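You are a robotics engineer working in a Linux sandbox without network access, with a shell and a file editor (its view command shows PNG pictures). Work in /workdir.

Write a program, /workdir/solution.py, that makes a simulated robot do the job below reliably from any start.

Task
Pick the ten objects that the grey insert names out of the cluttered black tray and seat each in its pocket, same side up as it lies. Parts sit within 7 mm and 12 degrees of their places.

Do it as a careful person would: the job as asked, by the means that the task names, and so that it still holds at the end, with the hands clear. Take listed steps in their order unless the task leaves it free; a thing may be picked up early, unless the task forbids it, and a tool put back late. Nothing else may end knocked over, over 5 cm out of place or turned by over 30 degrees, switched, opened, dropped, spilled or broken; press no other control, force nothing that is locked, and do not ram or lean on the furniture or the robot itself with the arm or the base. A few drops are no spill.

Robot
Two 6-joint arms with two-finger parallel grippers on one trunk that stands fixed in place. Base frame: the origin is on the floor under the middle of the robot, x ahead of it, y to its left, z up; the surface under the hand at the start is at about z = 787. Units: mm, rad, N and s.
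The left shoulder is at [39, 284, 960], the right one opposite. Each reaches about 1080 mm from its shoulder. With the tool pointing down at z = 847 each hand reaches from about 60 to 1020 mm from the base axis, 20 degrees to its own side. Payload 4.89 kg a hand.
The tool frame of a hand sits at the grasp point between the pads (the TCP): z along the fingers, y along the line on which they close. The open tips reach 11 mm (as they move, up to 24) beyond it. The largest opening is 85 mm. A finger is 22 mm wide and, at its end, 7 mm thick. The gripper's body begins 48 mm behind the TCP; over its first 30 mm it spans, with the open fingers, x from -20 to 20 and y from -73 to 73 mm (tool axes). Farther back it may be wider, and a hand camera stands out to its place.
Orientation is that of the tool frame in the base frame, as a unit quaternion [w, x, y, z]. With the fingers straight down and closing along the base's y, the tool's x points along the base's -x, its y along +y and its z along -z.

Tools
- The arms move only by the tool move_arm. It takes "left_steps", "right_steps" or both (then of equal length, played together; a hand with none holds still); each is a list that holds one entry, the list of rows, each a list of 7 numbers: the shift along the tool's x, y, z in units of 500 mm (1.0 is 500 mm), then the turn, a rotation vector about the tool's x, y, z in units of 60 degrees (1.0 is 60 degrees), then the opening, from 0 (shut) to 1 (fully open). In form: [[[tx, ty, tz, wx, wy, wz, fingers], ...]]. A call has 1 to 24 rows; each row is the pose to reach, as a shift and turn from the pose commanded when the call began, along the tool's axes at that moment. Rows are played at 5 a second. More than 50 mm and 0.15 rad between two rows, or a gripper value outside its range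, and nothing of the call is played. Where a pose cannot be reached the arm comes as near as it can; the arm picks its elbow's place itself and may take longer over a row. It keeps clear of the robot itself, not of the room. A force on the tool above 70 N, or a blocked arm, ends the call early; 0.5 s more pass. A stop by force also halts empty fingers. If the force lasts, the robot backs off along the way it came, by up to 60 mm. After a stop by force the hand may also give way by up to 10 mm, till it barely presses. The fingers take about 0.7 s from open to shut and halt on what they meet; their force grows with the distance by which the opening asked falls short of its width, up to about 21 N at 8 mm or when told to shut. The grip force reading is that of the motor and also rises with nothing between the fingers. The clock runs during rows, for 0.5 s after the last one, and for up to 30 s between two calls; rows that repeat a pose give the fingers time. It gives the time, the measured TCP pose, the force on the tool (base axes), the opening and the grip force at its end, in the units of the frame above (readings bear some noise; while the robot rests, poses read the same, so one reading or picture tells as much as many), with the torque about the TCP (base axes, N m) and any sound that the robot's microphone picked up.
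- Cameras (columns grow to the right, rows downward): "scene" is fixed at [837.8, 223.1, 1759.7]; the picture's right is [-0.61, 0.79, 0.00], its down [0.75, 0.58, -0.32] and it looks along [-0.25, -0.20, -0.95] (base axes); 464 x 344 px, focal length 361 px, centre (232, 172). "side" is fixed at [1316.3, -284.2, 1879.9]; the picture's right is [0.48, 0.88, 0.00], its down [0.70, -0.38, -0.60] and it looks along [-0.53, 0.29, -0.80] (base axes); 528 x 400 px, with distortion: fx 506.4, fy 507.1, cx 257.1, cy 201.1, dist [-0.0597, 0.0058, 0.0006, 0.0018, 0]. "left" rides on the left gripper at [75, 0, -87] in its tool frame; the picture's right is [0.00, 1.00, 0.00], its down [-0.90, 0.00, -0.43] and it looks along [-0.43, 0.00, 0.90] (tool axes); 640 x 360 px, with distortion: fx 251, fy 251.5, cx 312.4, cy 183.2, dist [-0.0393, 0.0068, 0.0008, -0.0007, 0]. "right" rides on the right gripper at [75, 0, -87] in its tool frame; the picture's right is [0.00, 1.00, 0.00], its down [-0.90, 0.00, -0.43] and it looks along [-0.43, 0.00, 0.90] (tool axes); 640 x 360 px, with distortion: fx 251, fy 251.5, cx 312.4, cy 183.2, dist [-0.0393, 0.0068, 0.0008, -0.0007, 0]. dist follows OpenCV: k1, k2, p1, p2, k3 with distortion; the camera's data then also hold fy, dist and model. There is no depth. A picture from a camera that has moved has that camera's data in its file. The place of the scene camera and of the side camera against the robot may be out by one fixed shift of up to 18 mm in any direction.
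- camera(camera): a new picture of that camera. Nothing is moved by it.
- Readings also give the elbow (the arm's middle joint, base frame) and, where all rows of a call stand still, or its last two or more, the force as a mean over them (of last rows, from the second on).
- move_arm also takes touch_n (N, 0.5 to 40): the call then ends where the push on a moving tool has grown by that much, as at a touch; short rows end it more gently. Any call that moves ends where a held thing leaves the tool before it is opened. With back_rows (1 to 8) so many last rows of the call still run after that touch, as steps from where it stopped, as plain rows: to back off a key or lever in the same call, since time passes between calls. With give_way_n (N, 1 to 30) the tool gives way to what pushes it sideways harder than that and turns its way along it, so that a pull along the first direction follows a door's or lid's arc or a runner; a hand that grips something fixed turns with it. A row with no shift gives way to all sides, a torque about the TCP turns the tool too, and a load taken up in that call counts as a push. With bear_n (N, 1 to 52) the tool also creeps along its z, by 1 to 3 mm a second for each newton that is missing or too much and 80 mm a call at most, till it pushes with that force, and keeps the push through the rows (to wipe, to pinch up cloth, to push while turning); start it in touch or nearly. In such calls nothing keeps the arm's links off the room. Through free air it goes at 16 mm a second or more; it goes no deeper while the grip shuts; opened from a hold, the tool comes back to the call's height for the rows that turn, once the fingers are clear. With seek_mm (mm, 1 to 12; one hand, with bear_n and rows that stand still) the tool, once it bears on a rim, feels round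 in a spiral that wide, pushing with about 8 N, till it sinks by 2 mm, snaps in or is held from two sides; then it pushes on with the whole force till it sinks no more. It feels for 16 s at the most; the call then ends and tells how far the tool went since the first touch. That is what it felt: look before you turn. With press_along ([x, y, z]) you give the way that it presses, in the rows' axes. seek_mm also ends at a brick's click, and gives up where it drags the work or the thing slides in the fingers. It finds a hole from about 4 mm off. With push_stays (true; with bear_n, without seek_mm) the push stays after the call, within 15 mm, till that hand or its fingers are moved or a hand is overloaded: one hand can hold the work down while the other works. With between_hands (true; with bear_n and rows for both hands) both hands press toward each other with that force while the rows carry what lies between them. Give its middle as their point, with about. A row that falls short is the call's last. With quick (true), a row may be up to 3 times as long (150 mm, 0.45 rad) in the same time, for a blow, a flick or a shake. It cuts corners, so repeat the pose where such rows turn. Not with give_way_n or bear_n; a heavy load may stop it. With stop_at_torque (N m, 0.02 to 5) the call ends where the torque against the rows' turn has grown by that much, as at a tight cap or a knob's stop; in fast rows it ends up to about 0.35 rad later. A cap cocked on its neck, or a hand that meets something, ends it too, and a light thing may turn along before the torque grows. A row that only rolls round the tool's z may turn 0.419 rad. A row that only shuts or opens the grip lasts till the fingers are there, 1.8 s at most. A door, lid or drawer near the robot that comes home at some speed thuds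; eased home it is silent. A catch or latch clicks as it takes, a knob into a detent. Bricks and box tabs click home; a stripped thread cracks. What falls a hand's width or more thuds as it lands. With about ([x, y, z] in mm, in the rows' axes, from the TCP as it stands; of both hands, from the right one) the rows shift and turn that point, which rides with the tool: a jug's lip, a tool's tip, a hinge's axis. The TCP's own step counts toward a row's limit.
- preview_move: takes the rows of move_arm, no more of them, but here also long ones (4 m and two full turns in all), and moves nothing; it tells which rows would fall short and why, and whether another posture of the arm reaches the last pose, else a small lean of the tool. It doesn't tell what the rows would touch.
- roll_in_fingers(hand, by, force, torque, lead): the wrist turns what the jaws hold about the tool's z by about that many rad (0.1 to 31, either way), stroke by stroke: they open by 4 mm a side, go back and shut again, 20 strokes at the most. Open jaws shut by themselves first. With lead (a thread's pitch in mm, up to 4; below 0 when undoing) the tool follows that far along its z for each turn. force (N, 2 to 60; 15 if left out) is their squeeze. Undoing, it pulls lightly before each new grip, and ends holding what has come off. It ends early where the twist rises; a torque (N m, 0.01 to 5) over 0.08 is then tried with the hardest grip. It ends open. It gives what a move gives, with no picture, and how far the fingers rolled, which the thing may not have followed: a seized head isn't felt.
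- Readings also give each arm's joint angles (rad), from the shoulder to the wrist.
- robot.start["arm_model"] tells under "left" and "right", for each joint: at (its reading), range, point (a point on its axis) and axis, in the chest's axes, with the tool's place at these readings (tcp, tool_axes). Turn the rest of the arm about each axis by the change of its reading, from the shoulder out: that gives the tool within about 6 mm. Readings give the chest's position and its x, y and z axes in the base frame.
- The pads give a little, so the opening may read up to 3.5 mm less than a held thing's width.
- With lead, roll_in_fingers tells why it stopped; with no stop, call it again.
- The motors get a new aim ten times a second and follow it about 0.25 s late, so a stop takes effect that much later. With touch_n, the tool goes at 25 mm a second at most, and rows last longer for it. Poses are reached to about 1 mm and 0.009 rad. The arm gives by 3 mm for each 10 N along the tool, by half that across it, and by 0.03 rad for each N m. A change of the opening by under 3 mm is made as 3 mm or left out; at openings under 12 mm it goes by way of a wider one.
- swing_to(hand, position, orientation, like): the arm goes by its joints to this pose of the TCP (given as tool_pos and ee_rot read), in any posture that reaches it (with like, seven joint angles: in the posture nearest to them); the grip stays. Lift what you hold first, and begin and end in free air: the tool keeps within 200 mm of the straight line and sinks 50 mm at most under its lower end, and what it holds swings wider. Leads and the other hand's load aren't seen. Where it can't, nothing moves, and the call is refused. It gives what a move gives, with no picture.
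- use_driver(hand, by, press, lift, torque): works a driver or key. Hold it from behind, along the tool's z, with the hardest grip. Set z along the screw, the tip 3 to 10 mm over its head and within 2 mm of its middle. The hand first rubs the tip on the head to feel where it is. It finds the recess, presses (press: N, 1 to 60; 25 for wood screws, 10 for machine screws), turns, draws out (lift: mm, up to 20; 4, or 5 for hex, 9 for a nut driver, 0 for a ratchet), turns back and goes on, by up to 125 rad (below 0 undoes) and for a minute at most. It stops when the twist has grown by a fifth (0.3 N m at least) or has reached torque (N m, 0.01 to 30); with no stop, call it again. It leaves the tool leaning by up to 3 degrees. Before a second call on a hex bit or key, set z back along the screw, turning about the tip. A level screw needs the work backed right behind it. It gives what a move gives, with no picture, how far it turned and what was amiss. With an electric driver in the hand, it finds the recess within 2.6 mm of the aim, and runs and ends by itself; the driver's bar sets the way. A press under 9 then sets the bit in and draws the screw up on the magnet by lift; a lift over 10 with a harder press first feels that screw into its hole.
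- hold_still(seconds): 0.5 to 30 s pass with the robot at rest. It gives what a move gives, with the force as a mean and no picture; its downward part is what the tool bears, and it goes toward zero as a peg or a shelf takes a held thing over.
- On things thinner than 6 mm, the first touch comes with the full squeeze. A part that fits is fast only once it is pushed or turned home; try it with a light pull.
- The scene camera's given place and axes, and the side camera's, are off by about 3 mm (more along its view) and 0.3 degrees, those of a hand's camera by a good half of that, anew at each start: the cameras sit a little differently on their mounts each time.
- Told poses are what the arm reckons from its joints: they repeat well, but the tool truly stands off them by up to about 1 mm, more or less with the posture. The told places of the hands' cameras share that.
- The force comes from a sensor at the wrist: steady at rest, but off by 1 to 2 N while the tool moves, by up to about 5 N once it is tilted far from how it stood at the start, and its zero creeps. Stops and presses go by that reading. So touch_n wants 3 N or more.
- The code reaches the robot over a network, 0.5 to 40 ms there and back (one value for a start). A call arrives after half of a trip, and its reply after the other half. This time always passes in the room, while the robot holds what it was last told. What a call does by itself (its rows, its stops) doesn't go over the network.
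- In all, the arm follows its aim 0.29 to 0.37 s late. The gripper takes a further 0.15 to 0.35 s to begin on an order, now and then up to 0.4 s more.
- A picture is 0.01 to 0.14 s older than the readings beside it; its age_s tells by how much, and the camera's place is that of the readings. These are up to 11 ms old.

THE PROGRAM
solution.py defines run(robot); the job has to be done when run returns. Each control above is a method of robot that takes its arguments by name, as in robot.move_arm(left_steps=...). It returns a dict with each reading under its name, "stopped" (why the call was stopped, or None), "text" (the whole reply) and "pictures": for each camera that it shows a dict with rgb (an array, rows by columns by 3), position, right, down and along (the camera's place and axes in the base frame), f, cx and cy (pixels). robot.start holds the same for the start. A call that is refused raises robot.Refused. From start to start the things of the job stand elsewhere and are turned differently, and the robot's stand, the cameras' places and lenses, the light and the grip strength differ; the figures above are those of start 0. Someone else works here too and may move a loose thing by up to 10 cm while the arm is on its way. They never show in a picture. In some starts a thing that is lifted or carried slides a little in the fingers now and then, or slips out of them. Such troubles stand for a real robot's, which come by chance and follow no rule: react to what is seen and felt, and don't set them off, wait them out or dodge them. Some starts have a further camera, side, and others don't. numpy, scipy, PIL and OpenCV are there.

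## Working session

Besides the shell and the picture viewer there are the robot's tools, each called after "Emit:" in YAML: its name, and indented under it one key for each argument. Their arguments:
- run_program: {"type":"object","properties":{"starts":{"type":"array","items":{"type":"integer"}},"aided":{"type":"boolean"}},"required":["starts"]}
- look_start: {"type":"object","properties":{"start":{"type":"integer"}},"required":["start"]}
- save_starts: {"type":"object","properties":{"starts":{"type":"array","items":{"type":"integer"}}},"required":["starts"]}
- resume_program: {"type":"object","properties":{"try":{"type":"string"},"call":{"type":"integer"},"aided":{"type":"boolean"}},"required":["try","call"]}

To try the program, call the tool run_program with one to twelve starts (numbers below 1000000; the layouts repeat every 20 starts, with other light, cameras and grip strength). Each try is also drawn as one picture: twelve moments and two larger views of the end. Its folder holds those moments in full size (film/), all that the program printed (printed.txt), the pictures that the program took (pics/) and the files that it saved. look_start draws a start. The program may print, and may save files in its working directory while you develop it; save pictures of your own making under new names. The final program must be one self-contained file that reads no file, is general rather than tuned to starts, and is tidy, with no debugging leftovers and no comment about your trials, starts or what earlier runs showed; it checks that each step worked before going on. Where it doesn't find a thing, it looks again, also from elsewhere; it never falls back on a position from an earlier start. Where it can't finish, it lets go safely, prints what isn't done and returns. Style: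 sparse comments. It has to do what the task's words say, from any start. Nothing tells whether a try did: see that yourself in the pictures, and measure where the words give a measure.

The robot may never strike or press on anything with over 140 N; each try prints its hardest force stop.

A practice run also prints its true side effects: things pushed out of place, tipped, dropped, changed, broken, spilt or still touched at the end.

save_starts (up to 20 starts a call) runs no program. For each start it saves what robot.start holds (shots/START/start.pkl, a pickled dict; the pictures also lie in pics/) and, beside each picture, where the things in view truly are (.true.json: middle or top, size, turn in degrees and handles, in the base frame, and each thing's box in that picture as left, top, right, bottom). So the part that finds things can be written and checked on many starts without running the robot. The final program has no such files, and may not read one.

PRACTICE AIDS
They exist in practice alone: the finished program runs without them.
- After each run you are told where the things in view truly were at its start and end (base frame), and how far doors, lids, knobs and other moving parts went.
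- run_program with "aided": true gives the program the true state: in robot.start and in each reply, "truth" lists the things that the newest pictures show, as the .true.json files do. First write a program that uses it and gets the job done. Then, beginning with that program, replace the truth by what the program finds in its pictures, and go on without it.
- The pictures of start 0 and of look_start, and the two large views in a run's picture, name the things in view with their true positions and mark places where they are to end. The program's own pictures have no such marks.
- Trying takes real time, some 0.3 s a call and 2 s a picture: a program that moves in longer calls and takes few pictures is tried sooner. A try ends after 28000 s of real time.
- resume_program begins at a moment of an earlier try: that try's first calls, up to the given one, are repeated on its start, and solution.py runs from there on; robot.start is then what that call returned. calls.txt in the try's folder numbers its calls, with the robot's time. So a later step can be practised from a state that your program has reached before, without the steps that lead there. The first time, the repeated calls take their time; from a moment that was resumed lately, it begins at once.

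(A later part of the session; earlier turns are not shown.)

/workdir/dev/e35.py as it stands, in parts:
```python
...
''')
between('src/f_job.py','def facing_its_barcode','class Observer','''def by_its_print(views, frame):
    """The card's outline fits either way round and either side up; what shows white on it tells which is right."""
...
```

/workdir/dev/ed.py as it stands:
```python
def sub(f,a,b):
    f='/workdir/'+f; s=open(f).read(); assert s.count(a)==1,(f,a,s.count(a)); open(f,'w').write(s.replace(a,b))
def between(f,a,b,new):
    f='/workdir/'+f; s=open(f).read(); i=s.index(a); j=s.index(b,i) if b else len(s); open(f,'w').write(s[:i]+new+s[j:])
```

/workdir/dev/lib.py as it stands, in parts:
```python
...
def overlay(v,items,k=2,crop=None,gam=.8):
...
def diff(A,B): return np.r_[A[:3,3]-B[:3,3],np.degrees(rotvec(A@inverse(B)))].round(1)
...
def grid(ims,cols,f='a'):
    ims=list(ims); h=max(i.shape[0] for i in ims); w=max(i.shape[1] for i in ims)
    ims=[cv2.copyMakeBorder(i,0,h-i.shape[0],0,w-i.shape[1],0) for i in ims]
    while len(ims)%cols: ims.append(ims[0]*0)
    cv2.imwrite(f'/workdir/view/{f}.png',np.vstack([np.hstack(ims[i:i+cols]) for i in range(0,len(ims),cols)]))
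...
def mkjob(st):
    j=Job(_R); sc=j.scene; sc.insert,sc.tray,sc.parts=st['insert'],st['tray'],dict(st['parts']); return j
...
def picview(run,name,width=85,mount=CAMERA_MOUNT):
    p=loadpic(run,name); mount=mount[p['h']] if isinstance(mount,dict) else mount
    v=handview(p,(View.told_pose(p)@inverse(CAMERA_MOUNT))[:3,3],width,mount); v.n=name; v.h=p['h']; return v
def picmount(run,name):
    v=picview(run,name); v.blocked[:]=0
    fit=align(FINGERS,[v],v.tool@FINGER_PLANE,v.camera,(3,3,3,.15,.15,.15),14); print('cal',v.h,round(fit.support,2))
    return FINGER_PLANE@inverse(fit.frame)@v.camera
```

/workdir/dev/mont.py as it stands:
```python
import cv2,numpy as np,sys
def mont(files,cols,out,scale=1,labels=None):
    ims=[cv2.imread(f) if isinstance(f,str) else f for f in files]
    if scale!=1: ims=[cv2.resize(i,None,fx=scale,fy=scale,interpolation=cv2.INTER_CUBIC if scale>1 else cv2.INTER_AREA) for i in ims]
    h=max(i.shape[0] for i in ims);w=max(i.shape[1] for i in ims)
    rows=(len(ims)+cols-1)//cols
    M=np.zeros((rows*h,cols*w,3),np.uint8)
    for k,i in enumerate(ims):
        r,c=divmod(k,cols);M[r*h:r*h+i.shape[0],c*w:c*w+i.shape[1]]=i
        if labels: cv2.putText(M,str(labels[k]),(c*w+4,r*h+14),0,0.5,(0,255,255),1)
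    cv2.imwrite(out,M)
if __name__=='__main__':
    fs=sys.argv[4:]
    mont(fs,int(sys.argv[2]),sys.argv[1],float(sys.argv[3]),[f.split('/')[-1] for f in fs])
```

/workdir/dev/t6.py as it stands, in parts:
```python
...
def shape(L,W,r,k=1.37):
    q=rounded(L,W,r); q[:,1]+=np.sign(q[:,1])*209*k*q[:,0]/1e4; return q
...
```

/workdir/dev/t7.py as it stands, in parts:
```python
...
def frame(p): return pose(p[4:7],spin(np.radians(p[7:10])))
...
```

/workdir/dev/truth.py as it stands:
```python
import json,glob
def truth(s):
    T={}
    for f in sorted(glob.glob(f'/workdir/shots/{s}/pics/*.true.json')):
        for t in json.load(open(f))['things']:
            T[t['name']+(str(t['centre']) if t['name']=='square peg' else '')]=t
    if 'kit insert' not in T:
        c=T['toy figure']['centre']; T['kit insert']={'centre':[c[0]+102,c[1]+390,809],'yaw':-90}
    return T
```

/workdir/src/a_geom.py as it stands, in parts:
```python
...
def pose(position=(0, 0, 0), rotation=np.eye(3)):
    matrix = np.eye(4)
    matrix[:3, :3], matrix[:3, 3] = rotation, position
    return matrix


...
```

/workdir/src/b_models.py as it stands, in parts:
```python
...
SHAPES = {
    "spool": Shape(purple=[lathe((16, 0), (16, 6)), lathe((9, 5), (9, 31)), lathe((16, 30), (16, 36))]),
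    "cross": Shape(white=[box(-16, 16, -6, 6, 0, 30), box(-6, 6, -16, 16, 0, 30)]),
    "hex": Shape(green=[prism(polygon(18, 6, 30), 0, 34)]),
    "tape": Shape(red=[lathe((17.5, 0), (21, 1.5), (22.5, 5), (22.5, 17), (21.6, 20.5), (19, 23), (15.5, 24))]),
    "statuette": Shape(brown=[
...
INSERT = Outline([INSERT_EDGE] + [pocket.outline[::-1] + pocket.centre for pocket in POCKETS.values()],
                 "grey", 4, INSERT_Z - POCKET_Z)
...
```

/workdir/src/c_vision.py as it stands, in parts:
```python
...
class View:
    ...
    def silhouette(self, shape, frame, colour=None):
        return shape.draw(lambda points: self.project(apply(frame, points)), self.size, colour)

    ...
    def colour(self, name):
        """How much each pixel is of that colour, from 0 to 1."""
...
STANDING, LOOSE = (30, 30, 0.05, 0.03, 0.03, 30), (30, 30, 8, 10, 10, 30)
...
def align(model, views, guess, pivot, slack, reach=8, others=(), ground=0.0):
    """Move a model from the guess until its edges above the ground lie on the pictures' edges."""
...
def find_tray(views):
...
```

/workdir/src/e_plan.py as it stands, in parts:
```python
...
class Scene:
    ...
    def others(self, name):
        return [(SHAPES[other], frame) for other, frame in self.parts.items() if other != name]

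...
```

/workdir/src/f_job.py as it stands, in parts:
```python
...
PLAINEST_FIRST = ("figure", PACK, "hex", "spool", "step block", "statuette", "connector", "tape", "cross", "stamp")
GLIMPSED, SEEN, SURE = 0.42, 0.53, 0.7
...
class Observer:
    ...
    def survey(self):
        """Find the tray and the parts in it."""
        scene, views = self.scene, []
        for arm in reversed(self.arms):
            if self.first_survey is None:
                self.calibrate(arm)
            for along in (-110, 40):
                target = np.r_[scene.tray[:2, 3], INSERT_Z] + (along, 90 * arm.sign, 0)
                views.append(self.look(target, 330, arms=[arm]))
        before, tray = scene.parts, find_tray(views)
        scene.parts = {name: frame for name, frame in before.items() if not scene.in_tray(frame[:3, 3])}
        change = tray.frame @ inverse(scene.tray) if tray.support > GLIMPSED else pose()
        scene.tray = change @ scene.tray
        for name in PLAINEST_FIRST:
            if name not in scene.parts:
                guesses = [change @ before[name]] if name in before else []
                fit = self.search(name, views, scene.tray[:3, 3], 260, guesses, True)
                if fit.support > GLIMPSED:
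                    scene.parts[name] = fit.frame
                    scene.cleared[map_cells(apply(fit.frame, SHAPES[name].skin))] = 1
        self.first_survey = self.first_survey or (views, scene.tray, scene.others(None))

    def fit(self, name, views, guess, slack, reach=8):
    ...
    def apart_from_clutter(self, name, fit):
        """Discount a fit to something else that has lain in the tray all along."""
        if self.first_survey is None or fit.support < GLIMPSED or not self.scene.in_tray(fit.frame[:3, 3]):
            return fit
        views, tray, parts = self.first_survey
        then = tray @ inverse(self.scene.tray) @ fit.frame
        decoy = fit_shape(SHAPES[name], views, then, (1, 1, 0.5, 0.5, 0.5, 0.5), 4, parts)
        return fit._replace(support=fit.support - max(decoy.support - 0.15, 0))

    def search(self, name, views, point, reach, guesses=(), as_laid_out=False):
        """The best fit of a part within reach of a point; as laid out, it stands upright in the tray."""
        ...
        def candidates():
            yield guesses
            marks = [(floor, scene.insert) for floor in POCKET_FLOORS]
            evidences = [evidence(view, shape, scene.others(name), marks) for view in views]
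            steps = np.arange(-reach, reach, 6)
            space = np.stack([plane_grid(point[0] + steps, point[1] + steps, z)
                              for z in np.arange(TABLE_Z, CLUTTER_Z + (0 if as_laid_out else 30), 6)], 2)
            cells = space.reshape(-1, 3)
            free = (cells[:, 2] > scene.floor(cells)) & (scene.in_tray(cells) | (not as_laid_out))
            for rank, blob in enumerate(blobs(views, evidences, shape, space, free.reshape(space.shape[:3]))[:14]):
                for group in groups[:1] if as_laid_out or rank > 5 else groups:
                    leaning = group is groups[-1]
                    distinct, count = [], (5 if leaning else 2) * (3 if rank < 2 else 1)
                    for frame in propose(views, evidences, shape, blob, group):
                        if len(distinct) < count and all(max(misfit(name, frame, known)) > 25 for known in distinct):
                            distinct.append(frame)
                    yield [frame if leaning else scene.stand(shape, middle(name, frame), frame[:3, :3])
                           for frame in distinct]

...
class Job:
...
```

Emit:
run_program:
  starts: [2000,2001,2002,2003,2004,2005,2007,2008,2009,2010,2011,2012]

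```text
start 2000: the program ran to its end; ended at 638 s after 269 calls; force stops 0; side effects: none; picture: runs/029_start2000/film.png
truly, at the start (base frame, mm): toy figure middle [688.0, -70.0, 824.0], turned -93.0 degrees; printed step block middle [667.0, -150.0, 840.0], turned -94.0 degrees; wall hook pack middle [790.0, -156.0, 821.0], turned -119.0 degrees; pipe connector middle [787.0, -225.0, 828.0], turned -90.0 degrees; self-inking stamp middle [661.0, -201.0, 821.0], turned 89.0 degrees; round tape measure middle [738.0, -114.0, 815.0], turned -90.0 degrees; hex prism middle [667.0, 81.0, 820.0], turned 0.0 degrees; spool middle [667.0, 18.0, 821.0], turned -90.0 degrees; cross block middle [626.0, 50.0, 818.0], turned -90.0 degrees; printed statuette middle [853.0, 89.0, 846.0], turned -90.0 degrees; stamp grip middle [675.0, -202.0, 820.0], slid to -0.0 (shut 0.0, open 11.0); square peg middle [530.0, 452.0, 822.0], turned -78.0 degrees; kit insert middle [790.0, 320.0, 809.0], turned -90.0 degrees; square peg middle [455.0, 456.0, 822.0], turned -84.0 degrees; teether pack middle [882.0, -535.0, 835.0], turned -68.0 degrees; printed ramp middle [938.0, -432.0, 815.0], turned -87.0 degrees
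truly, at the end (base frame, mm): toy figure middle [678.0, 248.0, 827.0], turned -90.0 degrees; printed step block middle [660.0, 360.0, 843.0], turned -90.0 degrees; wall hook pack middle [827.0, 407.0, 824.0], turned -90.0 degrees; pipe connector middle [677.0, 429.0, 831.0], turned -90.0 degrees; self-inking stamp middle [821.0, 222.0, 824.0], turned 91.0 degrees; round tape measure middle [795.0, 312.0, 818.0], turned -91.0 degrees; hex prism middle [870.0, 312.0, 823.0], turned -30.0 degrees; spool middle [939.0, 411.0, 824.0], turned -90.0 degrees; cross block middle [626.0, 50.0, 818.0], turned -90.0 degrees; printed statuette middle [940.0, 222.0, 849.0], turned -90.0 degrees; square peg middle [380.0, 460.0, 822.0], turned -90.0 degrees; square peg middle [455.0, 456.0, 822.0], turned -84.0 degrees; square peg middle [530.0, 452.0, 822.0], turned -78.0 degrees; trial card middle [450.0, 750.0, 788.0], turned -93.0 degrees; trial card middle [550.0, 750.0, 788.0], turned -86.0 degrees; felt sample tile middle [662.0, 609.0, 791.0], turned -84.0 degrees
truly, parts that move: stamp grip slides from 0 (shut) to 11 (open) mm: -0 at the start, -0 to -0 on the way, -0 at the end
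cross: it was not found
cross: it was not found
cross: it was not found
Not seated: cross

start 2001: the program ran to its end; ended at 386 s after 178 calls; force stops 0; side effects: none; picture: runs/029_start2001/film.png
truly, at the start (base frame, mm): toy figure middle [738.0, -120.0, 824.0], turned -93.0 degrees; printed step block middle [717.0, -200.0, 840.0], turned -94.0 degrees; wall hook pack middle [840.0, -206.0, 821.0], turned -119.0 degrees; pipe connector middle [837.0, -275.0, 828.0], turned -90.0 degrees; self-inking stamp middle [711.0, -251.0, 821.0], turned 89.0 degrees; round tape measure middle [788.0, -164.0, 815.0], turned -90.0 degrees; hex prism middle [717.0, 31.0, 820.0], turned 0.0 degrees; spool middle [717.0, -32.0, 821.0], turned -90.0 degrees; cross block middle [676.0, 0.0, 818.0], turned -90.0 degrees; printed statuette middle [903.0, 39.0, 846.0], turned -90.0 degrees; stamp grip middle [725.0, -252.0, 820.0], slid to -0.0 (shut 0.0, open 11.0); square peg middle [580.0, 402.0, 822.0], turned -78.0 degrees; square peg middle [505.0, 406.0, 822.0], turned -84.0 degrees; kit insert middle [840.0, 270.0, 809.0], turned -90.0 degrees; square peg middle [430.0, 410.0, 822.0], turned -90.0 degrees; dish brush middle [851.0, -53.0, 841.0], turned -71.0 degrees
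truly, at the end (base frame, mm): toy figure middle [728.0, 198.0, 827.0], turned -90.0 degrees; printed step block middle [710.0, 310.0, 843.0], turned -90.0 degrees; wall hook pack middle [876.0, 357.0, 824.0], turned -91.0 degrees; pipe connector middle [728.0, 381.0, 831.0], turned -90.0 degrees; self-inking stamp middle [870.0, 172.0, 824.0], turned 90.0 degrees; round tape measure middle [846.0, 262.0, 818.0], turned -90.0 degrees; hex prism middle [920.0, 262.0, 823.0], turned -30.0 degrees; spool middle [990.0, 361.0, 824.0], turned -80.0 degrees; cross block middle [990.0, 280.0, 821.0], turned -90.0 degrees; printed statuette middle [990.0, 171.0, 849.0], turned -90.0 degrees; square peg middle [430.0, 410.0, 822.0], turned -90.0 degrees; square peg middle [505.0, 406.0, 822.0], turned -84.0 degrees; square peg middle [580.0, 402.0, 822.0], turned -78.0 degrees; trial card middle [600.0, 700.0, 788.0], turned -86.0 degrees
truly, parts that move: stamp grip slides from 0 (shut) to 11 (open) mm: -0 at the start, -0 to -0 on the way, -0 at the end
All ten parts are seated.

start 2002: the program ran to its end; ended at 428 s after 195 calls; force stops 0; side effects: none; picture: runs/029_start2002/film.png
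truly, at the start (base frame, mm): toy figure middle [788.0, -120.0, 824.0], turned -93.0 degrees; printed step block middle [767.0, -200.0, 840.0], turned -94.0 degrees; wall hook pack middle [890.0, -206.0, 821.0], turned -119.0 degrees; pipe connector middle [887.0, -275.0, 828.0], turned -90.0 degrees; self-inking stamp middle [761.0, -251.0, 821.0], turned 89.0 degrees; round tape measure middle [838.0, -164.0, 815.0], turned -90.0 degrees; hex prism middle [767.0, 31.0, 820.0], turned 0.0 degrees; spool middle [767.0, -32.0, 821.0], turned -90.0 degrees; cross block middle [726.0, 0.0, 818.0], turned -90.0 degrees; printed statuette middle [953.0, 39.0, 846.0], turned -90.0 degrees; square peg middle [630.0, 402.0, 822.0], turned -78.0 degrees; square peg middle [555.0, 406.0, 822.0], turned -84.0 degrees; stamp grip middle [775.0, -252.0, 820.0], slid to -0.0 (shut 0.0, open 11.0); square peg middle [480.0, 410.0, 822.0], turned -90.0 degrees; kit insert middle [890.0, 270.0, 809.0], turned -90.0 degrees; dish brush middle [901.0, -53.0, 841.0], turned -71.0 degrees
truly, at the end (base frame, mm): toy figure middle [778.0, 197.0, 827.0], turned -90.0 degrees; printed step block middle [760.0, 309.0, 843.0], turned -90.0 degrees; wall hook pack middle [926.0, 358.0, 824.0], turned -90.0 degrees; pipe connector middle [778.0, 381.0, 831.0], turned -90.0 degrees; self-inking stamp middle [920.0, 172.0, 824.0], turned 90.0 degrees; round tape measure middle [894.0, 265.0, 818.0], turned -90.0 degrees; hex prism middle [971.0, 261.0, 823.0], turned -30.0 degrees; spool middle [1040.0, 362.0, 824.0], turned -90.0 degrees; cross block middle [1041.0, 280.0, 821.0], turned -90.0 degrees; printed statuette middle [1041.0, 171.0, 849.0], turned -90.0 degrees; square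 peg middle [480.0, 410.0, 822.0], turned -90.0 degrees; square peg middle [555.0, 406.0, 822.0], turned -84.0 degrees; trial card middle [550.0, 700.0, 788.0], turned -93.0 degrees; square peg middle [630.0, 402.0, 822.0], turned -78.0 degrees; trial card middle [650.0, 700.0, 788.0], turned -86.0 degrees
truly, parts that move: stamp grip slides from 0 (shut) to 11 (open) mm: -0 at the start, -0 to -0 on the way, -0 at the end
All ten parts are seated.

start 2003: the program ran to its end; ended at 357 s after 155 calls; force stops 0; side effects: none; picture: runs/029_start2003/film.png
truly, at the start (base frame, mm): toy figure middle [588.0, -219.0, 824.0], turned -93.0 degrees; printed step block middle [567.0, -300.0, 840.0], turned -94.0 degrees; wall hook pack middle [690.0, -306.0, 821.0], turned -119.0 degrees; pipe connector middle [687.0, -375.0, 828.0], turned -90.0 degrees; self-inking stamp middle [561.0, -351.0, 821.0], turned 89.0 degrees; round tape measure middle [638.0, -264.0, 815.0], turned -90.0 degrees; hex prism middle [567.0, -69.0, 820.0], turned 0.0 degrees; spool middle [567.0, -132.0, 821.0], turned -90.0 degrees; cross block middle [526.0, -100.0, 818.0], turned -90.0 degrees; printed statuette middle [753.0, -61.0, 846.0], turned -90.0 degrees; stamp grip middle [576.0, -351.0, 820.0], slid to -0.0 (shut 0.0, open 11.0); square peg middle [430.0, 302.0, 822.0], turned -78.0 degrees; picking tray middle [720.0, -214.0, 831.0], turned -90.0 degrees; square peg middle [355.0, 306.0, 822.0], turned -84.0 degrees; teether pack middle [783.0, -684.0, 835.0], turned -68.0 degrees; kit insert middle [690.0, 170.0, 809.0], turned -90.0 degrees
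truly, at the end (base frame, mm): toy figure middle [578.0, 98.0, 827.0], turned -90.0 degrees; printed step block middle [560.0, 210.0, 843.0], turned -90.0 degrees; wall hook pack middle [725.0, 258.0, 824.0], turned -90.0 degrees; pipe connector middle [579.0, 283.0, 831.0], turned -90.0 degrees; self-inking stamp middle [719.0, 72.0, 824.0], turned 90.0 degrees; round tape measure middle [694.0, 163.0, 818.0], turned -91.0 degrees; hex prism middle [771.0, 162.0, 823.0], turned 30.0 degrees; spool middle [840.0, 262.0, 824.0], turned -90.0 degrees; cross block middle [840.0, 180.0, 821.0], turned -90.0 degrees; printed statuette middle [840.0, 72.0, 849.0], turned -90.0 degrees; trial card middle [450.0, 600.0, 788.0], turned -86.0 degrees; trial card middle [350.0, 600.0, 788.0], turned -93.0 degrees; aluminium sample tile middle [566.0, 537.0, 791.0], turned -89.0 degrees; felt sample tile middle [562.0, 459.0, 791.0], turned -84.0 degrees; acrylic sample tile middle [570.0, 615.0, 791.0], turned -94.0 degrees; square peg middle [355.0, 306.0, 822.0], turned -84.0 degrees
truly, parts that move: stamp grip slides from 0 (shut) to 11 (open) mm: -0 at the start, -0 to -0 on the way, -0 at the end
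All ten parts are seated.

start 2004: the program ran to its end; ended at 453 s after 212 calls; force stops 0; side effects: none; picture: runs/029_start2004/film.png
truly, at the start (base frame, mm): toy figure middle [738.0, -219.0, 824.0], turned -93.0 degrees; printed step block middle [717.0, -300.0, 840.0], turned -94.0 degrees; wall hook pack middle [840.0, -306.0, 821.0], turned -119.0 degrees; pipe connector middle [837.0, -375.0, 828.0], turned -90.0 degrees; self-inking stamp middle [711.0, -351.0, 821.0], turned 89.0 degrees; round tape measure middle [788.0, -264.0, 815.0], turned -90.0 degrees; hex prism middle [717.0, -69.0, 820.0], turned 0.0 degrees; spool middle [717.0, -132.0, 821.0], turned -90.0 degrees; cross block middle [676.0, -100.0, 818.0], turned -90.0 degrees; printed statuette middle [903.0, -61.0, 846.0], turned -90.0 degrees; square peg middle [580.0, 302.0, 822.0], turned -78.0 degrees; square peg middle [505.0, 306.0, 822.0], turned -84.0 degrees; square peg middle [430.0, 310.0, 822.0], turned -90.0 degrees; stamp grip middle [726.0, -351.0, 820.0], slid to -0.0 (shut 0.0, open 11.0); kit insert middle [840.0, 170.0, 809.0], turned -90.0 degrees; felt sample tile middle [712.0, 459.0, 791.0], turned -84.0 degrees
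truly, at the end (base frame, mm): toy figure middle [728.0, 98.0, 827.0], turned -90.0 degrees; printed step block middle [710.0, 210.0, 843.0], turned -90.0 degrees; wall hook pack middle [876.0, 257.0, 824.0], turned -90.0 degrees; pipe connector middle [728.0, 280.0, 831.0], turned -91.0 degrees; self-inking stamp middle [871.0, 72.0, 824.0], turned 90.0 degrees; round tape measure middle [844.0, 162.0, 818.0], turned -84.0 degrees; hex prism middle [920.0, 162.0, 823.0], turned -30.0 degrees; spool middle [990.0, 262.0, 824.0], turned -90.0 degrees; cross block middle [990.0, 179.0, 821.0], turned -90.0 degrees; printed statuette middle [989.0, 71.0, 849.0], turned -90.0 degrees; trial card middle [500.0, 600.0, 788.0], turned -93.0 degrees; square peg middle [430.0, 310.0, 822.0], turned -90.0 degrees; square peg middle [505.0, 306.0, 822.0], turned -84.0 degrees; trial card middle [600.0, 600.0, 788.0], turned -86.0 degrees; square peg middle [580.0, 302.0, 822.0], turned -78.0 degrees
truly, parts that move: stamp grip slides from 0 (shut) to 11 (open) mm: -0 at the start, -0 to -0 on the way, -0 at the end
tape: the fingers did not get round it
connector: stopped in row 2 (left hand): the held thing left the tool; the commanded pose is now the measured one
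All ten parts are seated.

start 2005: the program ran to its end; ended at 425 s after 189 calls; force stops 0; side effects: none; picture: runs/029_start2005/film.png
truly, at the start (base frame, mm): toy figure middle [795.0, -23.0, 824.0], turned -92.0 degrees; printed step block middle [774.0, -104.0, 840.0], turned -93.0 degrees; wall hook pack middle [898.0, -109.0, 821.0], turned -118.0 degrees; pipe connector middle [895.0, -177.0, 828.0], turned -90.0 degrees; self-inking stamp middle [769.0, -155.0, 821.0], turned 90.0 degrees; round tape measure middle [845.0, -67.0, 815.0], turned -89.0 degrees; hex prism middle [771.0, 127.0, 820.0], turned 1.0 degrees; spool middle [772.0, 64.0, 821.0], turned -89.0 degrees; cross block middle [731.0, 96.0, 818.0], turned -89.0 degrees; printed statuette middle [957.0, 137.0, 846.0], turned -89.0 degrees; square peg middle [630.0, 502.0, 822.0], turned -78.0 degrees; square peg middle [555.0, 506.0, 822.0], turned -84.0 degrees; square peg middle [480.0, 510.0, 822.0], turned -90.0 degrees; stamp grip middle [783.0, -155.0, 820.0], slid to -0.0 (shut 0.0, open 11.0); kit insert middle [890.0, 370.0, 809.0], turned -90.0 degrees; dish brush middle [906.0, 45.0, 841.0], turned -70.0 degrees
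truly, at the end (base frame, mm): toy figure middle [777.0, 298.0, 827.0], turned -90.0 degrees; printed step block middle [760.0, 409.0, 843.0], turned -90.0 degrees; wall hook pack middle [926.0, 458.0, 824.0], turned -90.0 degrees; pipe connector middle [778.0, 480.0, 831.0], turned -90.0 degrees; self-inking stamp middle [920.0, 271.0, 824.0], turned 90.0 degrees; round tape measure middle [894.0, 363.0, 818.0], turned -90.0 degrees; hex prism middle [971.0, 362.0, 823.0], turned 30.0 degrees; spool middle [1041.0, 462.0, 824.0], turned -90.0 degrees; cross block middle [1040.0, 379.0, 821.0], turned -90.0 degrees; printed statuette middle [1040.0, 271.0, 849.0], turned -90.0 degrees; square peg middle [480.0, 510.0, 822.0], turned -90.0 degrees; square peg middle [555.0, 506.0, 822.0], turned -84.0 degrees; square peg middle [630.0, 502.0, 822.0], turned -78.0 degrees; trial card middle [550.0, 800.0, 788.0], turned -93.0 degrees
truly, parts that move: stamp grip slides from 0 (shut) to 11 (open) mm: -0 at the start, -0 to -0 on the way, -0 at the end
figure: stopped in row 6 (left hand): the held thing left the tool; the commanded pose is now the measured one
connector: stopped in row 6 (right hand): the held thing left the tool; the commanded pose is now the measured one
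All ten parts are seated.

start 2007: the program ran to its end; ended at 401 s after 180 calls; force stops 0; side effects: none; picture: runs/029_start2007/film.png
truly, at the start (base frame, mm): toy figure middle [688.0, -220.0, 824.0], turned -93.0 degrees; printed step block middle [667.0, -300.0, 840.0], turned -94.0 degrees; wall hook pack middle [790.0, -306.0, 821.0], turned -119.0 degrees; pipe connector middle [787.0, -375.0, 828.0], turned -90.0 degrees; self-inking stamp middle [661.0, -351.0, 821.0], turned 89.0 degrees; round tape measure middle [738.0, -264.0, 815.0], turned -90.0 degrees; hex prism middle [667.0, -69.0, 820.0], turned 0.0 degrees; spool middle [667.0, -132.0, 821.0], turned -90.0 degrees; cross block middle [626.0, -100.0, 818.0], turned -90.0 degrees; printed statuette middle [853.0, -61.0, 846.0], turned -90.0 degrees; stamp grip middle [675.0, -352.0, 820.0], slid to -0.0 (shut 0.0, open 11.0); square peg middle [530.0, 302.0, 822.0], turned -78.0 degrees; square peg middle [455.0, 306.0, 822.0], turned -84.0 degrees; square peg middle [380.0, 310.0, 822.0], turned -90.0 degrees; kit insert middle [790.0, 170.0, 809.0], turned -90.0 degrees; picking tray middle [819.0, -214.0, 831.0], turned -90.0 degrees
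truly, at the end (base frame, mm): toy figure middle [678.0, 97.0, 827.0], turned -90.0 degrees; printed step block middle [660.0, 210.0, 843.0], turned -90.0 degrees; wall hook pack middle [826.0, 258.0, 824.0], turned -90.0 degrees; pipe connector middle [678.0, 281.0, 831.0], turned -90.0 degrees; self-inking stamp middle [820.0, 72.0, 824.0], turned 90.0 degrees; round tape measure middle [794.0, 162.0, 818.0], turned -89.0 degrees; hex prism middle [870.0, 161.0, 823.0], turned -30.0 degrees; spool middle [939.0, 262.0, 824.0], turned -90.0 degrees; cross block middle [940.0, 179.0, 821.0], turned -90.0 degrees; printed statuette middle [939.0, 71.0, 849.0], turned -90.0 degrees; trial card middle [450.0, 600.0, 788.0], turned -93.0 degrees; trial card middle [550.0, 600.0, 788.0], turned -86.0 degrees; square peg middle [380.0, 310.0, 822.0], turned -90.0 degrees; square peg middle [455.0, 306.0, 822.0], turned -84.0 degrees; square peg middle [530.0, 302.0, 822.0], turned -78.0 degrees; aluminium sample tile middle [666.0, 537.0, 791.0], turned -89.0 degrees
truly, parts that move: stamp grip slides from 0 (shut) to 11 (open) mm: -0 at the start, -0 to -0 on the way, -0 at the end
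All ten parts are seated.

start 2008: the program ran to its end; ended at 355 s after 164 calls; force stops 0; side effects: none; picture: runs/029_start2008/film.png
truly, at the start (base frame, mm): toy figure middle [738.0, -19.0, 824.0], turned -93.0 degrees; printed step block middle [717.0, -100.0, 840.0], turned -94.0 degrees; wall hook pack middle [840.0, -106.0, 821.0], turned -119.0 degrees; pipe connector middle [837.0, -175.0, 828.0], turned -90.0 degrees; self-inking stamp middle [711.0, -151.0, 821.0], turned 89.0 degrees; round tape measure middle [788.0, -64.0, 815.0], turned -90.0 degrees; hex prism middle [717.0, 131.0, 820.0], turned 0.0 degrees; spool middle [717.0, 68.0, 821.0], turned -90.0 degrees; cross block middle [676.0, 100.0, 818.0], turned -90.0 degrees; printed statuette middle [903.0, 139.0, 846.0], turned -90.0 degrees; kit insert middle [840.0, 370.0, 809.0], turned -90.0 degrees; square peg middle [580.0, 502.0, 822.0], turned -78.0 degrees; stamp grip middle [726.0, -151.0, 820.0], slid to -0.0 (shut 0.0, open 11.0); square peg middle [505.0, 506.0, 822.0], turned -84.0 degrees; dish brush middle [851.0, 47.0, 841.0], turned -71.0 degrees; empty blister middle [995.0, 178.0, 840.0], turned -90.0 degrees
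truly, at the end (base frame, mm): toy figure middle [728.0, 297.0, 827.0], turned -90.0 degrees; printed step block middle [710.0, 410.0, 843.0], turned -90.0 degrees; wall hook pack middle [877.0, 459.0, 824.0], turned -90.0 degrees; pipe connector middle [728.0, 480.0, 831.0], turned -90.0 degrees; self-inking stamp middle [869.0, 272.0, 824.0], turned 90.0 degrees; round tape measure middle [844.0, 363.0, 818.0], turned -91.0 degrees; hex prism middle [921.0, 361.0, 823.0], turned 30.0 degrees; spool middle [991.0, 462.0, 824.0], turned -90.0 degrees; cross block middle [991.0, 380.0, 821.0], turned -90.0 degrees; printed statuette middle [989.0, 271.0, 849.0], turned -90.0 degrees; square peg middle [430.0, 510.0, 822.0], turned -90.0 degrees; square peg middle [505.0, 506.0, 822.0], turned -84.0 degrees; square peg middle [580.0, 502.0, 822.0], turned -78.0 degrees; trial card middle [500.0, 800.0, 788.0], turned -93.0 degrees
truly, parts that move: stamp grip slides from 0 (shut) to 11 (open) mm: -0 at the start, -0 to -0 on the way, -0 at the end
All ten parts are seated.

start 2009: the program ran to its end; ended at 557 s after 247 calls; force stops 0; side effects: none; picture: runs/029_start2009/film.png
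truly, at the start (base frame, mm): toy figure middle [688.0, -120.0, 824.0], turned -93.0 degrees; printed step block middle [667.0, -200.0, 840.0], turned -94.0 degrees; wall hook pack middle [790.0, -206.0, 821.0], turned -119.0 degrees; pipe connector middle [787.0, -275.0, 828.0], turned -90.0 degrees; self-inking stamp middle [661.0, -251.0, 821.0], turned 89.0 degrees; round tape measure middle [738.0, -164.0, 815.0], turned -90.0 degrees; hex prism middle [667.0, 31.0, 820.0], turned 0.0 degrees; spool middle [667.0, -32.0, 821.0], turned -90.0 degrees; cross block middle [626.0, 0.0, 818.0], turned -90.0 degrees; printed statuette middle [853.0, 39.0, 846.0], turned -90.0 degrees; square peg middle [530.0, 402.0, 822.0], turned -78.0 degrees; kit insert middle [790.0, 270.0, 809.0], turned -90.0 degrees; stamp grip middle [675.0, -252.0, 820.0], slid to -0.0 (shut 0.0, open 11.0); square peg middle [455.0, 406.0, 822.0], turned -84.0 degrees; square peg middle [380.0, 410.0, 822.0], turned -90.0 degrees; dish brush middle [801.0, -53.0, 841.0], turned -71.0 degrees
truly, at the end (base frame, mm): toy figure middle [678.0, 197.0, 827.0], turned -90.0 degrees; printed step block middle [660.0, 310.0, 843.0], turned -90.0 degrees; wall hook pack middle [826.0, 357.0, 824.0], turned -90.0 degrees; pipe connector middle [678.0, 380.0, 831.0], turned -90.0 degrees; self-inking stamp middle [820.0, 171.0, 824.0], turned 90.0 degrees; round tape measure middle [795.0, 262.0, 818.0], turned -91.0 degrees; hex prism middle [870.0, 261.0, 823.0], turned -30.0 degrees; spool middle [940.0, 361.0, 824.0], turned -90.0 degrees; cross block middle [940.0, 279.0, 821.0], turned -90.0 degrees; printed statuette middle [939.0, 171.0, 849.0], turned -90.0 degrees; square peg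 middle [380.0, 410.0, 822.0], turned -90.0 degrees; square peg middle [455.0, 406.0, 822.0], turned -84.0 degrees; square peg middle [530.0, 402.0, 822.0], turned -78.0 degrees; trial card middle [450.0, 700.0, 788.0], turned -93.0 degrees; trial card middle [550.0, 700.0, 788.0], turned -86.0 degrees; felt sample tile middle [662.0, 559.0, 791.0], turned -84.0 degrees
truly, parts that move: stamp grip slides from 0 (shut) to 11 (open) mm: -0 at the start, -0 to -0 on the way, -0 at the end
stamp: the fingers did not get round it
All ten parts are seated.

start 2010: the program ran to its end; ended at 380 s after 169 calls; force stops 0; side effects: none; picture: runs/029_start2010/film.png
truly, at the start (base frame, mm): toy figure middle [638.0, -219.0, 824.0], turned -93.0 degrees; printed step block middle [617.0, -300.0, 840.0], turned -94.0 degrees; wall hook pack middle [740.0, -306.0, 821.0], turned -119.0 degrees; pipe connector middle [737.0, -375.0, 828.0], turned -90.0 degrees; self-inking stamp middle [611.0, -351.0, 821.0], turned 89.0 degrees; round tape measure middle [688.0, -264.0, 815.0], turned -90.0 degrees; hex prism middle [617.0, -69.0, 820.0], turned 0.0 degrees; spool middle [617.0, -132.0, 821.0], turned -90.0 degrees; cross block middle [576.0, -100.0, 818.0], turned -90.0 degrees; printed statuette middle [803.0, -61.0, 846.0], turned -90.0 degrees; stamp grip middle [626.0, -351.0, 820.0], slid to -0.0 (shut 0.0, open 11.0); square peg middle [480.0, 302.0, 822.0], turned -78.0 degrees; square peg middle [405.0, 306.0, 822.0], turned -84.0 degrees; square peg middle [330.0, 310.0, 822.0], turned -90.0 degrees; dish brush middle [751.0, -153.0, 841.0], turned -71.0 degrees; kit insert middle [740.0, 170.0, 809.0], turned -90.0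 degrees
truly, at the end (base frame, mm): toy figure middle [629.0, 99.0, 827.0], turned -90.0 degrees; printed step block middle [611.0, 210.0, 843.0], turned -90.0 degrees; wall hook pack middle [776.0, 259.0, 824.0], turned -90.0 degrees; pipe connector middle [627.0, 282.0, 831.0], turned -90.0 degrees; self-inking stamp middle [771.0, 72.0, 824.0], turned 90.0 degrees; round tape measure middle [744.0, 162.0, 818.0], turned -90.0 degrees; hex prism middle [820.0, 163.0, 823.0], turned -30.0 degrees; spool middle [890.0, 262.0, 824.0], turned -91.0 degrees; cross block middle [890.0, 180.0, 821.0], turned -90.0 degrees; printed statuette middle [889.0, 71.0, 849.0], turned -90.0 degrees; trial card middle [400.0, 600.0, 788.0], turned -93.0 degrees; trial card middle [500.0, 600.0, 788.0], turned -86.0 degrees; square peg middle [405.0, 306.0, 822.0], turned -84.0 degrees; square peg middle [330.0, 310.0, 822.0], turned -90.0 degrees; square peg middle [480.0, 302.0, 822.0], turned -78.0 degrees; aluminium sample tile middle [616.0, 537.0, 791.0], turned -89.0 degrees
truly, parts that move: stamp grip slides from 0 (shut) to 11 (open) mm: -0 at the start, -0 to -0 on the way, -0 at the end
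All ten parts are seated.

start 2011: the program ran to its end; ended at 355 s after 164 calls; force stops 0; side effects: none; picture: runs/029_start2011/film.png
truly, at the start (base frame, mm): toy figure middle [738.0, -69.0, 824.0], turned -93.0 degrees; printed step block middle [717.0, -150.0, 840.0], turned -94.0 degrees; wall hook pack middle [840.0, -156.0, 821.0], turned -119.0 degrees; pipe connector middle [837.0, -225.0, 828.0], turned -90.0 degrees; self-inking stamp middle [711.0, -201.0, 821.0], turned 89.0 degrees; round tape measure middle [788.0, -114.0, 815.0], turned -90.0 degrees; hex prism middle [717.0, 81.0, 820.0], turned 0.0 degrees; spool middle [717.0, 18.0, 821.0], turned -90.0 degrees; cross block middle [676.0, 50.0, 818.0], turned -90.0 degrees; printed statuette middle [903.0, 89.0, 846.0], turned -90.0 degrees; stamp grip middle [726.0, -201.0, 820.0], slid to -0.0 (shut 0.0, open 11.0); kit insert middle [840.0, 320.0, 809.0], turned -90.0 degrees; square peg middle [580.0, 452.0, 822.0], turned -78.0 degrees; dish brush middle [851.0, -3.0, 841.0], turned -71.0 degrees; square peg middle [505.0, 456.0, 822.0], turned -84.0 degrees; magnet pack middle [823.0, -1.0, 809.0], turned -70.0 degrees
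truly, at the end (base frame, mm): toy figure middle [728.0, 248.0, 827.0], turned -90.0 degrees; printed step block middle [710.0, 360.0, 843.0], turned -89.0 degrees; wall hook pack middle [877.0, 408.0, 824.0], turned -90.0 degrees; pipe connector middle [729.0, 429.0, 831.0], turned -89.0 degrees; self-inking stamp middle [870.0, 222.0, 824.0], turned 90.0 degrees; round tape measure middle [845.0, 312.0, 818.0], turned -91.0 degrees; hex prism middle [920.0, 312.0, 823.0], turned -30.0 degrees; spool middle [990.0, 411.0, 824.0], turned -90.0 degrees; cross block middle [990.0, 329.0, 821.0], turned -90.0 degrees; printed statuette middle [989.0, 222.0, 849.0], turned -90.0 degrees; square peg middle [430.0, 460.0, 822.0], turned -90.0 degrees; square peg middle [505.0, 456.0, 822.0], turned -84.0 degrees; square peg middle [580.0, 452.0, 822.0], turned -78.0 degrees; trial card middle [500.0, 750.0, 788.0], turned -93.0 degrees; trial card middle [600.0, 750.0, 788.0], turned -86.0 degrees
truly, parts that move: stamp grip slides from 0 (shut) to 11 (open) mm: -0 at the start, -0 to -0 on the way, -0 at the end
All ten parts are seated.

start 2012: the program ran to its end; ended at 379 s after 175 calls; force stops 0; side effects: none; picture: runs/029_start2012/film.png
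truly, at the start (base frame, mm): toy figure middle [638.0, -70.0, 824.0], turned -93.0 degrees; printed step block middle [617.0, -150.0, 840.0], turned -94.0 degrees; wall hook pack middle [740.0, -156.0, 821.0], turned -119.0 degrees; pipe connector middle [737.0, -225.0, 828.0], turned -90.0 degrees; self-inking stamp middle [611.0, -201.0, 821.0], turned 89.0 degrees; round tape measure middle [688.0, -114.0, 815.0], turned -90.0 degrees; hex prism middle [617.0, 81.0, 820.0], turned 0.0 degrees; spool middle [617.0, 18.0, 821.0], turned -90.0 degrees; cross block middle [576.0, 50.0, 818.0], turned -90.0 degrees; printed statuette middle [803.0, 89.0, 846.0], turned -90.0 degrees; kit insert middle [740.0, 320.0, 809.0], turned -90.0 degrees; stamp grip middle [625.0, -202.0, 820.0], slid to -0.0 (shut 0.0, open 11.0); square peg middle [480.0, 452.0, 822.0], turned -78.0 degrees; square peg middle [405.0, 456.0, 822.0], turned -84.0 degrees; dish brush middle [751.0, -3.0, 841.0], turned -71.0 degrees; magnet pack middle [723.0, -1.0, 809.0], turned -70.0 degrees
truly, at the end (base frame, mm): toy figure middle [628.0, 248.0, 827.0], turned -90.0 degrees; printed step block middle [611.0, 360.0, 843.0], turned -90.0 degrees; wall hook pack middle [775.0, 408.0, 824.0], turned -90.0 degrees; pipe connector middle [628.0, 432.0, 831.0], turned -92.0 degrees; self-inking stamp middle [770.0, 222.0, 824.0], turned 90.0 degrees; round tape measure middle [745.0, 312.0, 818.0], turned -91.0 degrees; hex prism middle [820.0, 311.0, 823.0], turned 30.0 degrees; spool middle [890.0, 411.0, 824.0], turned -91.0 degrees; cross block middle [891.0, 330.0, 821.0], turned -90.0 degrees; printed statuette middle [889.0, 222.0, 849.0], turned -90.0 degrees; square peg middle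 [405.0, 456.0, 822.0], turned -84.0 degrees; square peg middle [330.0, 460.0, 822.0], turned -90.0 degrees; square peg middle [480.0, 452.0, 822.0], turned -78.0 degrees; trial card middle [400.0, 750.0, 788.0], turned -93.0 degrees; felt sample tile middle [612.0, 609.0, 791.0], turned -84.0 degrees; trial card middle [500.0, 750.0, 788.0], turned -86.0 degrees
truly, parts that move: stamp grip slides from 0 (shut) to 11 (open) mm: -0 at the start, -0 to -0 on the way, -0 at the end
cross: the fingers did not get round it
All ten parts are seated.
```

```bash
cd /workdir/dev && ls ../runs/029_start2000/pics | grep png | head -24 | tr '\n' ' '; cat > c1.py <<'E'
from lib import *
def setup(run):
    fs=[(int(os.path.basename(f)[:3]),f.split('_')[-1][:-4]) for f in sorted(glob.glob(f'../runs/{run}/pics/*.png'))]
    fs=[f for f in fs if f[0]>0]
    M={h:picmount(run,n) for n,h in (fs[1],fs[4])}
    V=[picview(run,fs[k][0],85,M) for k in (2,3,5,6)]
    return fs,M,V
if __name__=='__main__':
    run='029_start2000'; fs,M,V=setup(run)
    job=Job(_R) if 0 else mkjob(dict(insert=pose((790,320,819)),tray=find_tray(V).frame,parts={})); sc=job.scene
    for n in PLAINEST_FIRST:
        f=job.eyes.search(n,V,sc.tray[:3,3],260,(),True); print(n,round(f.support,2),f.frame[:3,3].round(1))
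        if f.support>GLIMPSED: sc.parts[n]=f.frame
    F=pose((626,50,803)); S=SHAPES['cross']; ims=[]
    W=V+[picview(run,n,85,M) for n,h in fs[10:22]]
    for v in W:
        f=job.eyes.fit('cross',[v],F,STANDING); a=align(S,[v],F,F,STANDING); m=v.silhouette(S,a.frame)>0
        if m.any() and f is not None: print(v.n,v.h,round(f.support,2),round(a.support,2),v.colour('white')[m].mean().round(2),v.colour('pale')[m].mean().round(2),diff(a.frame,F))
        ims.append(overlay(v,[(S,F)],k=3,crop=45,gam=1))
    print('all',job.eyes.fit('cross',V,F,STANDING).support)
    grid(ims,6)
E
python c1.py
```

```text
000_left.png 000_right.png 000_scene.png 000_side.png 004_left.png 008_right.png 010_right.png 012_right.png 016_left.png 019_left.png 021_left.png 024_left.png 031_left.png 036_left.png 040_right.png 043_right.png 047_left.png 049_left.png 053_right.png 056_right.png 058_right.png 061_right.png 065_left.png 067_left.png cal right 0.87
cal left 0.86
figure 0.8 [688.  -70.8 802.8]
hook pack 0.8 [ 792.6 -157.7  803. ]
hex 0.77 [666.3  80.4 803. ]
spool 0.88 [666.1  17.2 803. ]
step block 0.84 [ 666.3 -151.7  803. ]
statuette 0.79 [852.6  88.6 803. ]
connector 0.86 [ 785.4 -226.3  803.7]
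tape 0.71 [ 737.4 -115.6  803. ]
cross 0.87 [625.2  49.  803. ]
stamp 0.86 [ 662.3 -202.9  803. ]
10 right 0.84 0.84 0.99 0.61 [-1.  -1.1  0.   0.   0.   0.6]
19 left 0.89 0.89 1.0 0.94 [-0.8 -0.9  0.   0.   0.  -0.3]
40 right 0.84 0.84 1.0 0.63 [-0.7 -1.   0.   0.   0.   0.1]
47 left 0.89 0.89 1.0 0.96 [-1.1 -0.9  0.   0.  -0.   0.2]
53 right 0.84 0.83 0.98 0.47 [-1.  -1.6  0.   0.   0.   0.3]
56 right 0.57 0.65 0.94 0.48 [-1.2 -1.5  0.   0.  -0.  -1.5]
58 right 0.65 0.65 0.98 0.66 [-0.4 -1.7  0.  -0.  -0.  -0.5]
61 right 0.74 0.74 1.0 0.67 [-1.  -1.2  0.  -0.   0.   0.5]
65 left 0.75 0.74 0.99 0.49 [-1.1 -2.4  0.  -0.   0.   0.7]
67 left 0.59 0.68 0.99 0.65 [-0.2 -2.4  0.  -0.  -0.   1.5]
70 left 0.85 0.85 0.99 0.76 [-0.5 -1.2  0.  -0.  -0.   0. ]
72 left 0.78 0.78 0.96 0.66 [-0.5 -0.7  0.   0.  -0.  -0.3]
all 0.8672408759484134
```

View /workdir/view/a.png

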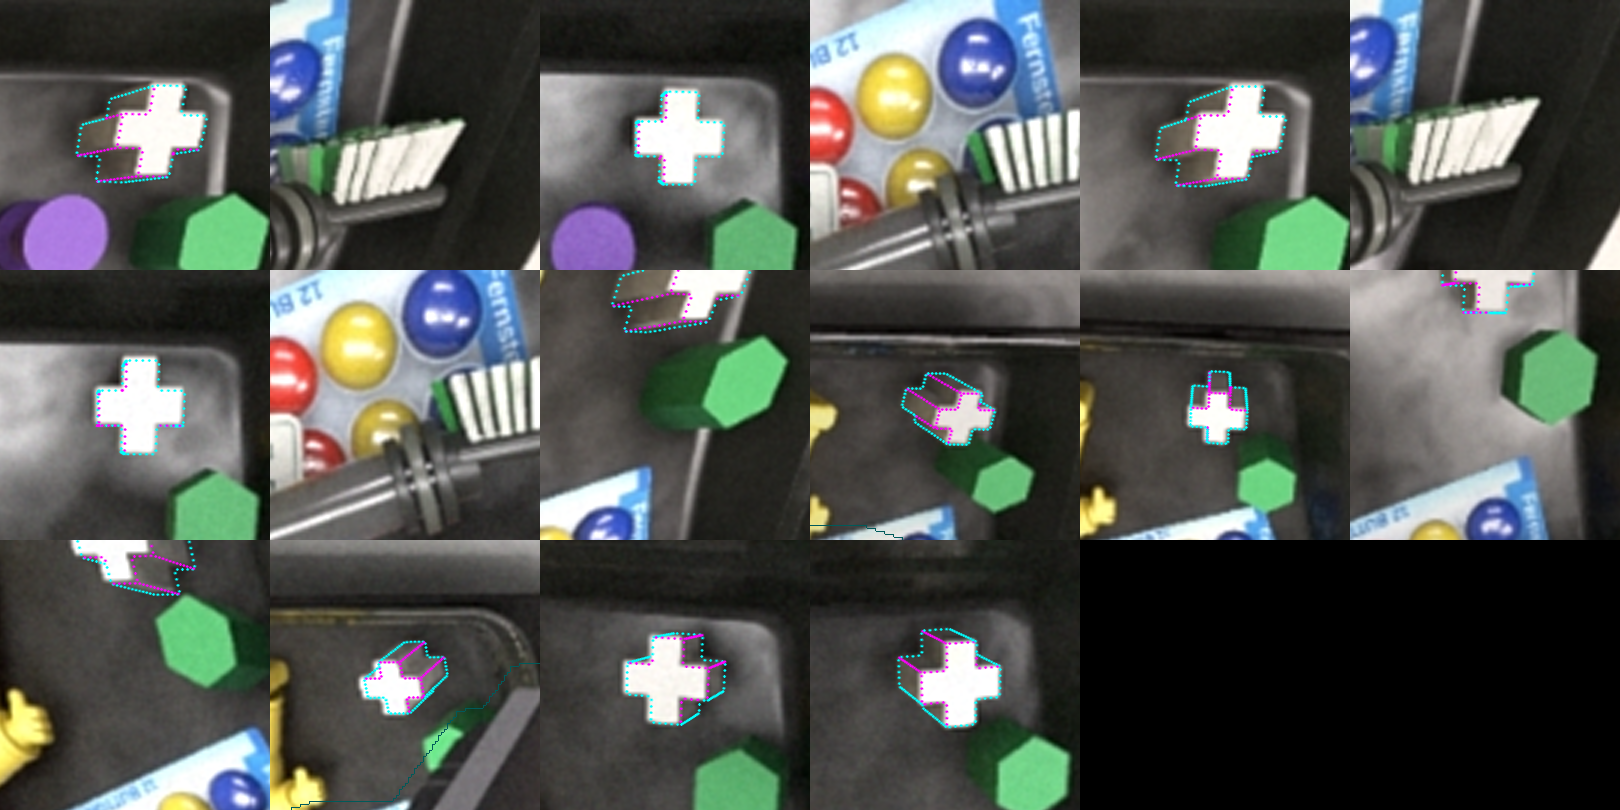

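```bash
cd /workdir/dev && cat > c2.py <<'E'
from c1 import *
import lib
def ranks(run,true=None,trials=4):
    fs,M,V=setup(run); tray=find_tray(V).frame
    ins=align(INSERT,[picview(run,fs[0][0])],*[pose(np.r_[tray[:2,3]+(-29.5,383),819])]*2,STANDING,24).frame
    job=mkjob(dict(insert=ins,tray=tray,parts={})); sc=job.scene
    for n in PLAINEST_FIRST[:8]:
        f=job.eyes.search(n,V,sc.tray[:3,3],260,(),True)
        if f.support>GLIMPSED: sc.parts[n]=f.frame
    true=sc.parts['hex'][:2,3]+(-41,-31)
    return job,V,true
if __name__=='__main__':
  for run in sys.argv[1:]:
    job,V,true=ranks(run); sc=job.scene; rng=np.random.default_rng(0)
    ob=lib.blobs
    def b(*a):
        r=ob(*a); d=np.linalg.norm(r[:,:2]-true,axis=1); print('  rank',d.argmin(),'of',len(r),r[d.argmin()].round(),end=' '); return r
    lib.blobs=b
    for k in range(6):
        f=job.eyes.search('cross',V,sc.tray[:3,3]+(k>0)*rng.uniform(-3,3,3),260,(),True); print(round(f.support,2),f.frame[:3,3].round())
    lib.blobs=ob
E
python c2.py 029_start2000
```

```text
cal right 0.87
cal left 0.86
  rank 11 of 40 [625.  50. 835.] 0.87 [625.  49. 803.]
  rank 13 of 42 [623.  58. 817.] 0.86 [625.  49. 803.]
  rank 11 of 37 [626.  52. 829.] 0.87 [625.  49. 803.]
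  rank 12 of 43 [622.  58. 817.] 0.87 [625.  49. 803.]
  rank 13 of 45 [622.  53. 823.] 0.87 [625.  49. 803.]
  rank 13 of 43 [624.  58. 817.] 0.87 [625.  49. 803.]
```

```bash
cd /workdir/dev && python - <<'E'
from ed import *
sub('src/f_job.py','free.reshape(space.shape[:3]))[:14]):','free.reshape(space.shape[:3]))[:45]):')
sub('src/f_job.py','''        scene, views = self.scene, []
        for arm in reversed(self.arms):''','''        scene, views, supports = self.scene, [], {}
        for arm in reversed(self.arms):''')
sub('src/f_job.py','''                fit = self.search(name, views, scene.tray[:3, 3], 260, guesses, True)
''','''                fit = self.search(name, views, scene.tray[:3, 3], 260, guesses, True)
                supports[name] = fit.support
''')
sub('src/f_job.py','''self.first_survey or (views, scene.tray, scene.others(None))''','''self.first_survey or (views, scene.tray, scene.others(None), supports)''')
sub('src/f_job.py','''        views, tray, parts = self.first_survey
''','''        views, tray, parts, supports = self.first_survey
''')
sub('src/f_job.py','''        return fit._replace(support=fit.support - max(decoy.support - 0.15, 0))
''','''        if decoy.support > supports[name] or supports[name] < SEEN:
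            return fit
        return fit._replace(support=fit.support - max(decoy.support - 0.15, 0))
''')
sub('src/f_job.py','''        """Discount a fit to something else that has lain in the tray all along."""''','''        """Discount a fit to something that lay there already while the part itself was seen elsewhere."""''')
E
sed -i 's/for k in range(6):/for k in range(2):/' c2.py; timeout 560 python c2.py 029_start200{1,2,3,4,5,7,8,9} 029_start201{0,1,2} 022_start100{0,1,2,3,4,5,6,7,8,9} | grep rank | awk '{printf "%s(%s) ", $2, $(NF-3)} END{print ""}'
```

```text
10(0.85) 9(0.84) 9(0.87) 8(0.87) 8([) 9([) 6([) 6([) 8(0.81) 8(0.81) 9([) 10([) 7(0.89) 8(0.89) 7(0.84) 9(0.84) 8([) 9([) 5(0.72) 5(0.71) 8(0.82) 10(0.82) 8(0.83) 11(0.83) 10(0.8) 10(0.8) 7(0.78) 7(0.78) 7(0.77) 7(0.77) 10([) 10([) 9(0.43) 10(0.43) 11(0.82) 9(0.82) 8([) 8([) 8(0.81) 9(0.81) 9(0.81) 7(0.81) 
```

```bash
cd /workdir && ls runs/029_start2009/pics | grep png | sed 's/.png//;s/_left/L/;s/_right/R/' | tr '\n' ' '; cd dev && cat > m1.py <<'E'
from lib import *
run=sys.argv[1]; a,b=int(sys.argv[2]),int(sys.argv[3]); ims=[]
for f in sorted(glob.glob(f'../runs/{run}/pics/*.png')):
    n=int(os.path.basename(f)[:3])
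    if a<=n<=b:
        im=cv2.resize(cv2.imread(f),(320,180),interpolation=cv2.INTER_AREA); cv2.putText(im,os.path.basename(f)[:5],(4,16),0,.6,(0,255,255),2); ims.append(im)
grid(ims,6)
E
python m1.py 029_start2009 70 250
```

```text
000L 000R 000_scene 000_side 004L 008R 010R 012R 016L 019L 021L 024L 031L 036L 039L 046L 051L 053L 060L 065L 068L 074L 079L 082L 088L 093L 095L 099R 105R 110R 114L 121L 123L 125L 127L 130L 136L 140L 144L 147L 153L 157L 160L 162L 164L 167L 170R 173R 176L 178L 182R 184R 186R 188R 192L 194L 197L 199L 201L 203L 206L 211L 215L 218L 224L 229L 231L 237L 245L 253L 255L 258R 264R 268R 271L 277L 281L 283L 285L 287L 289L 
```

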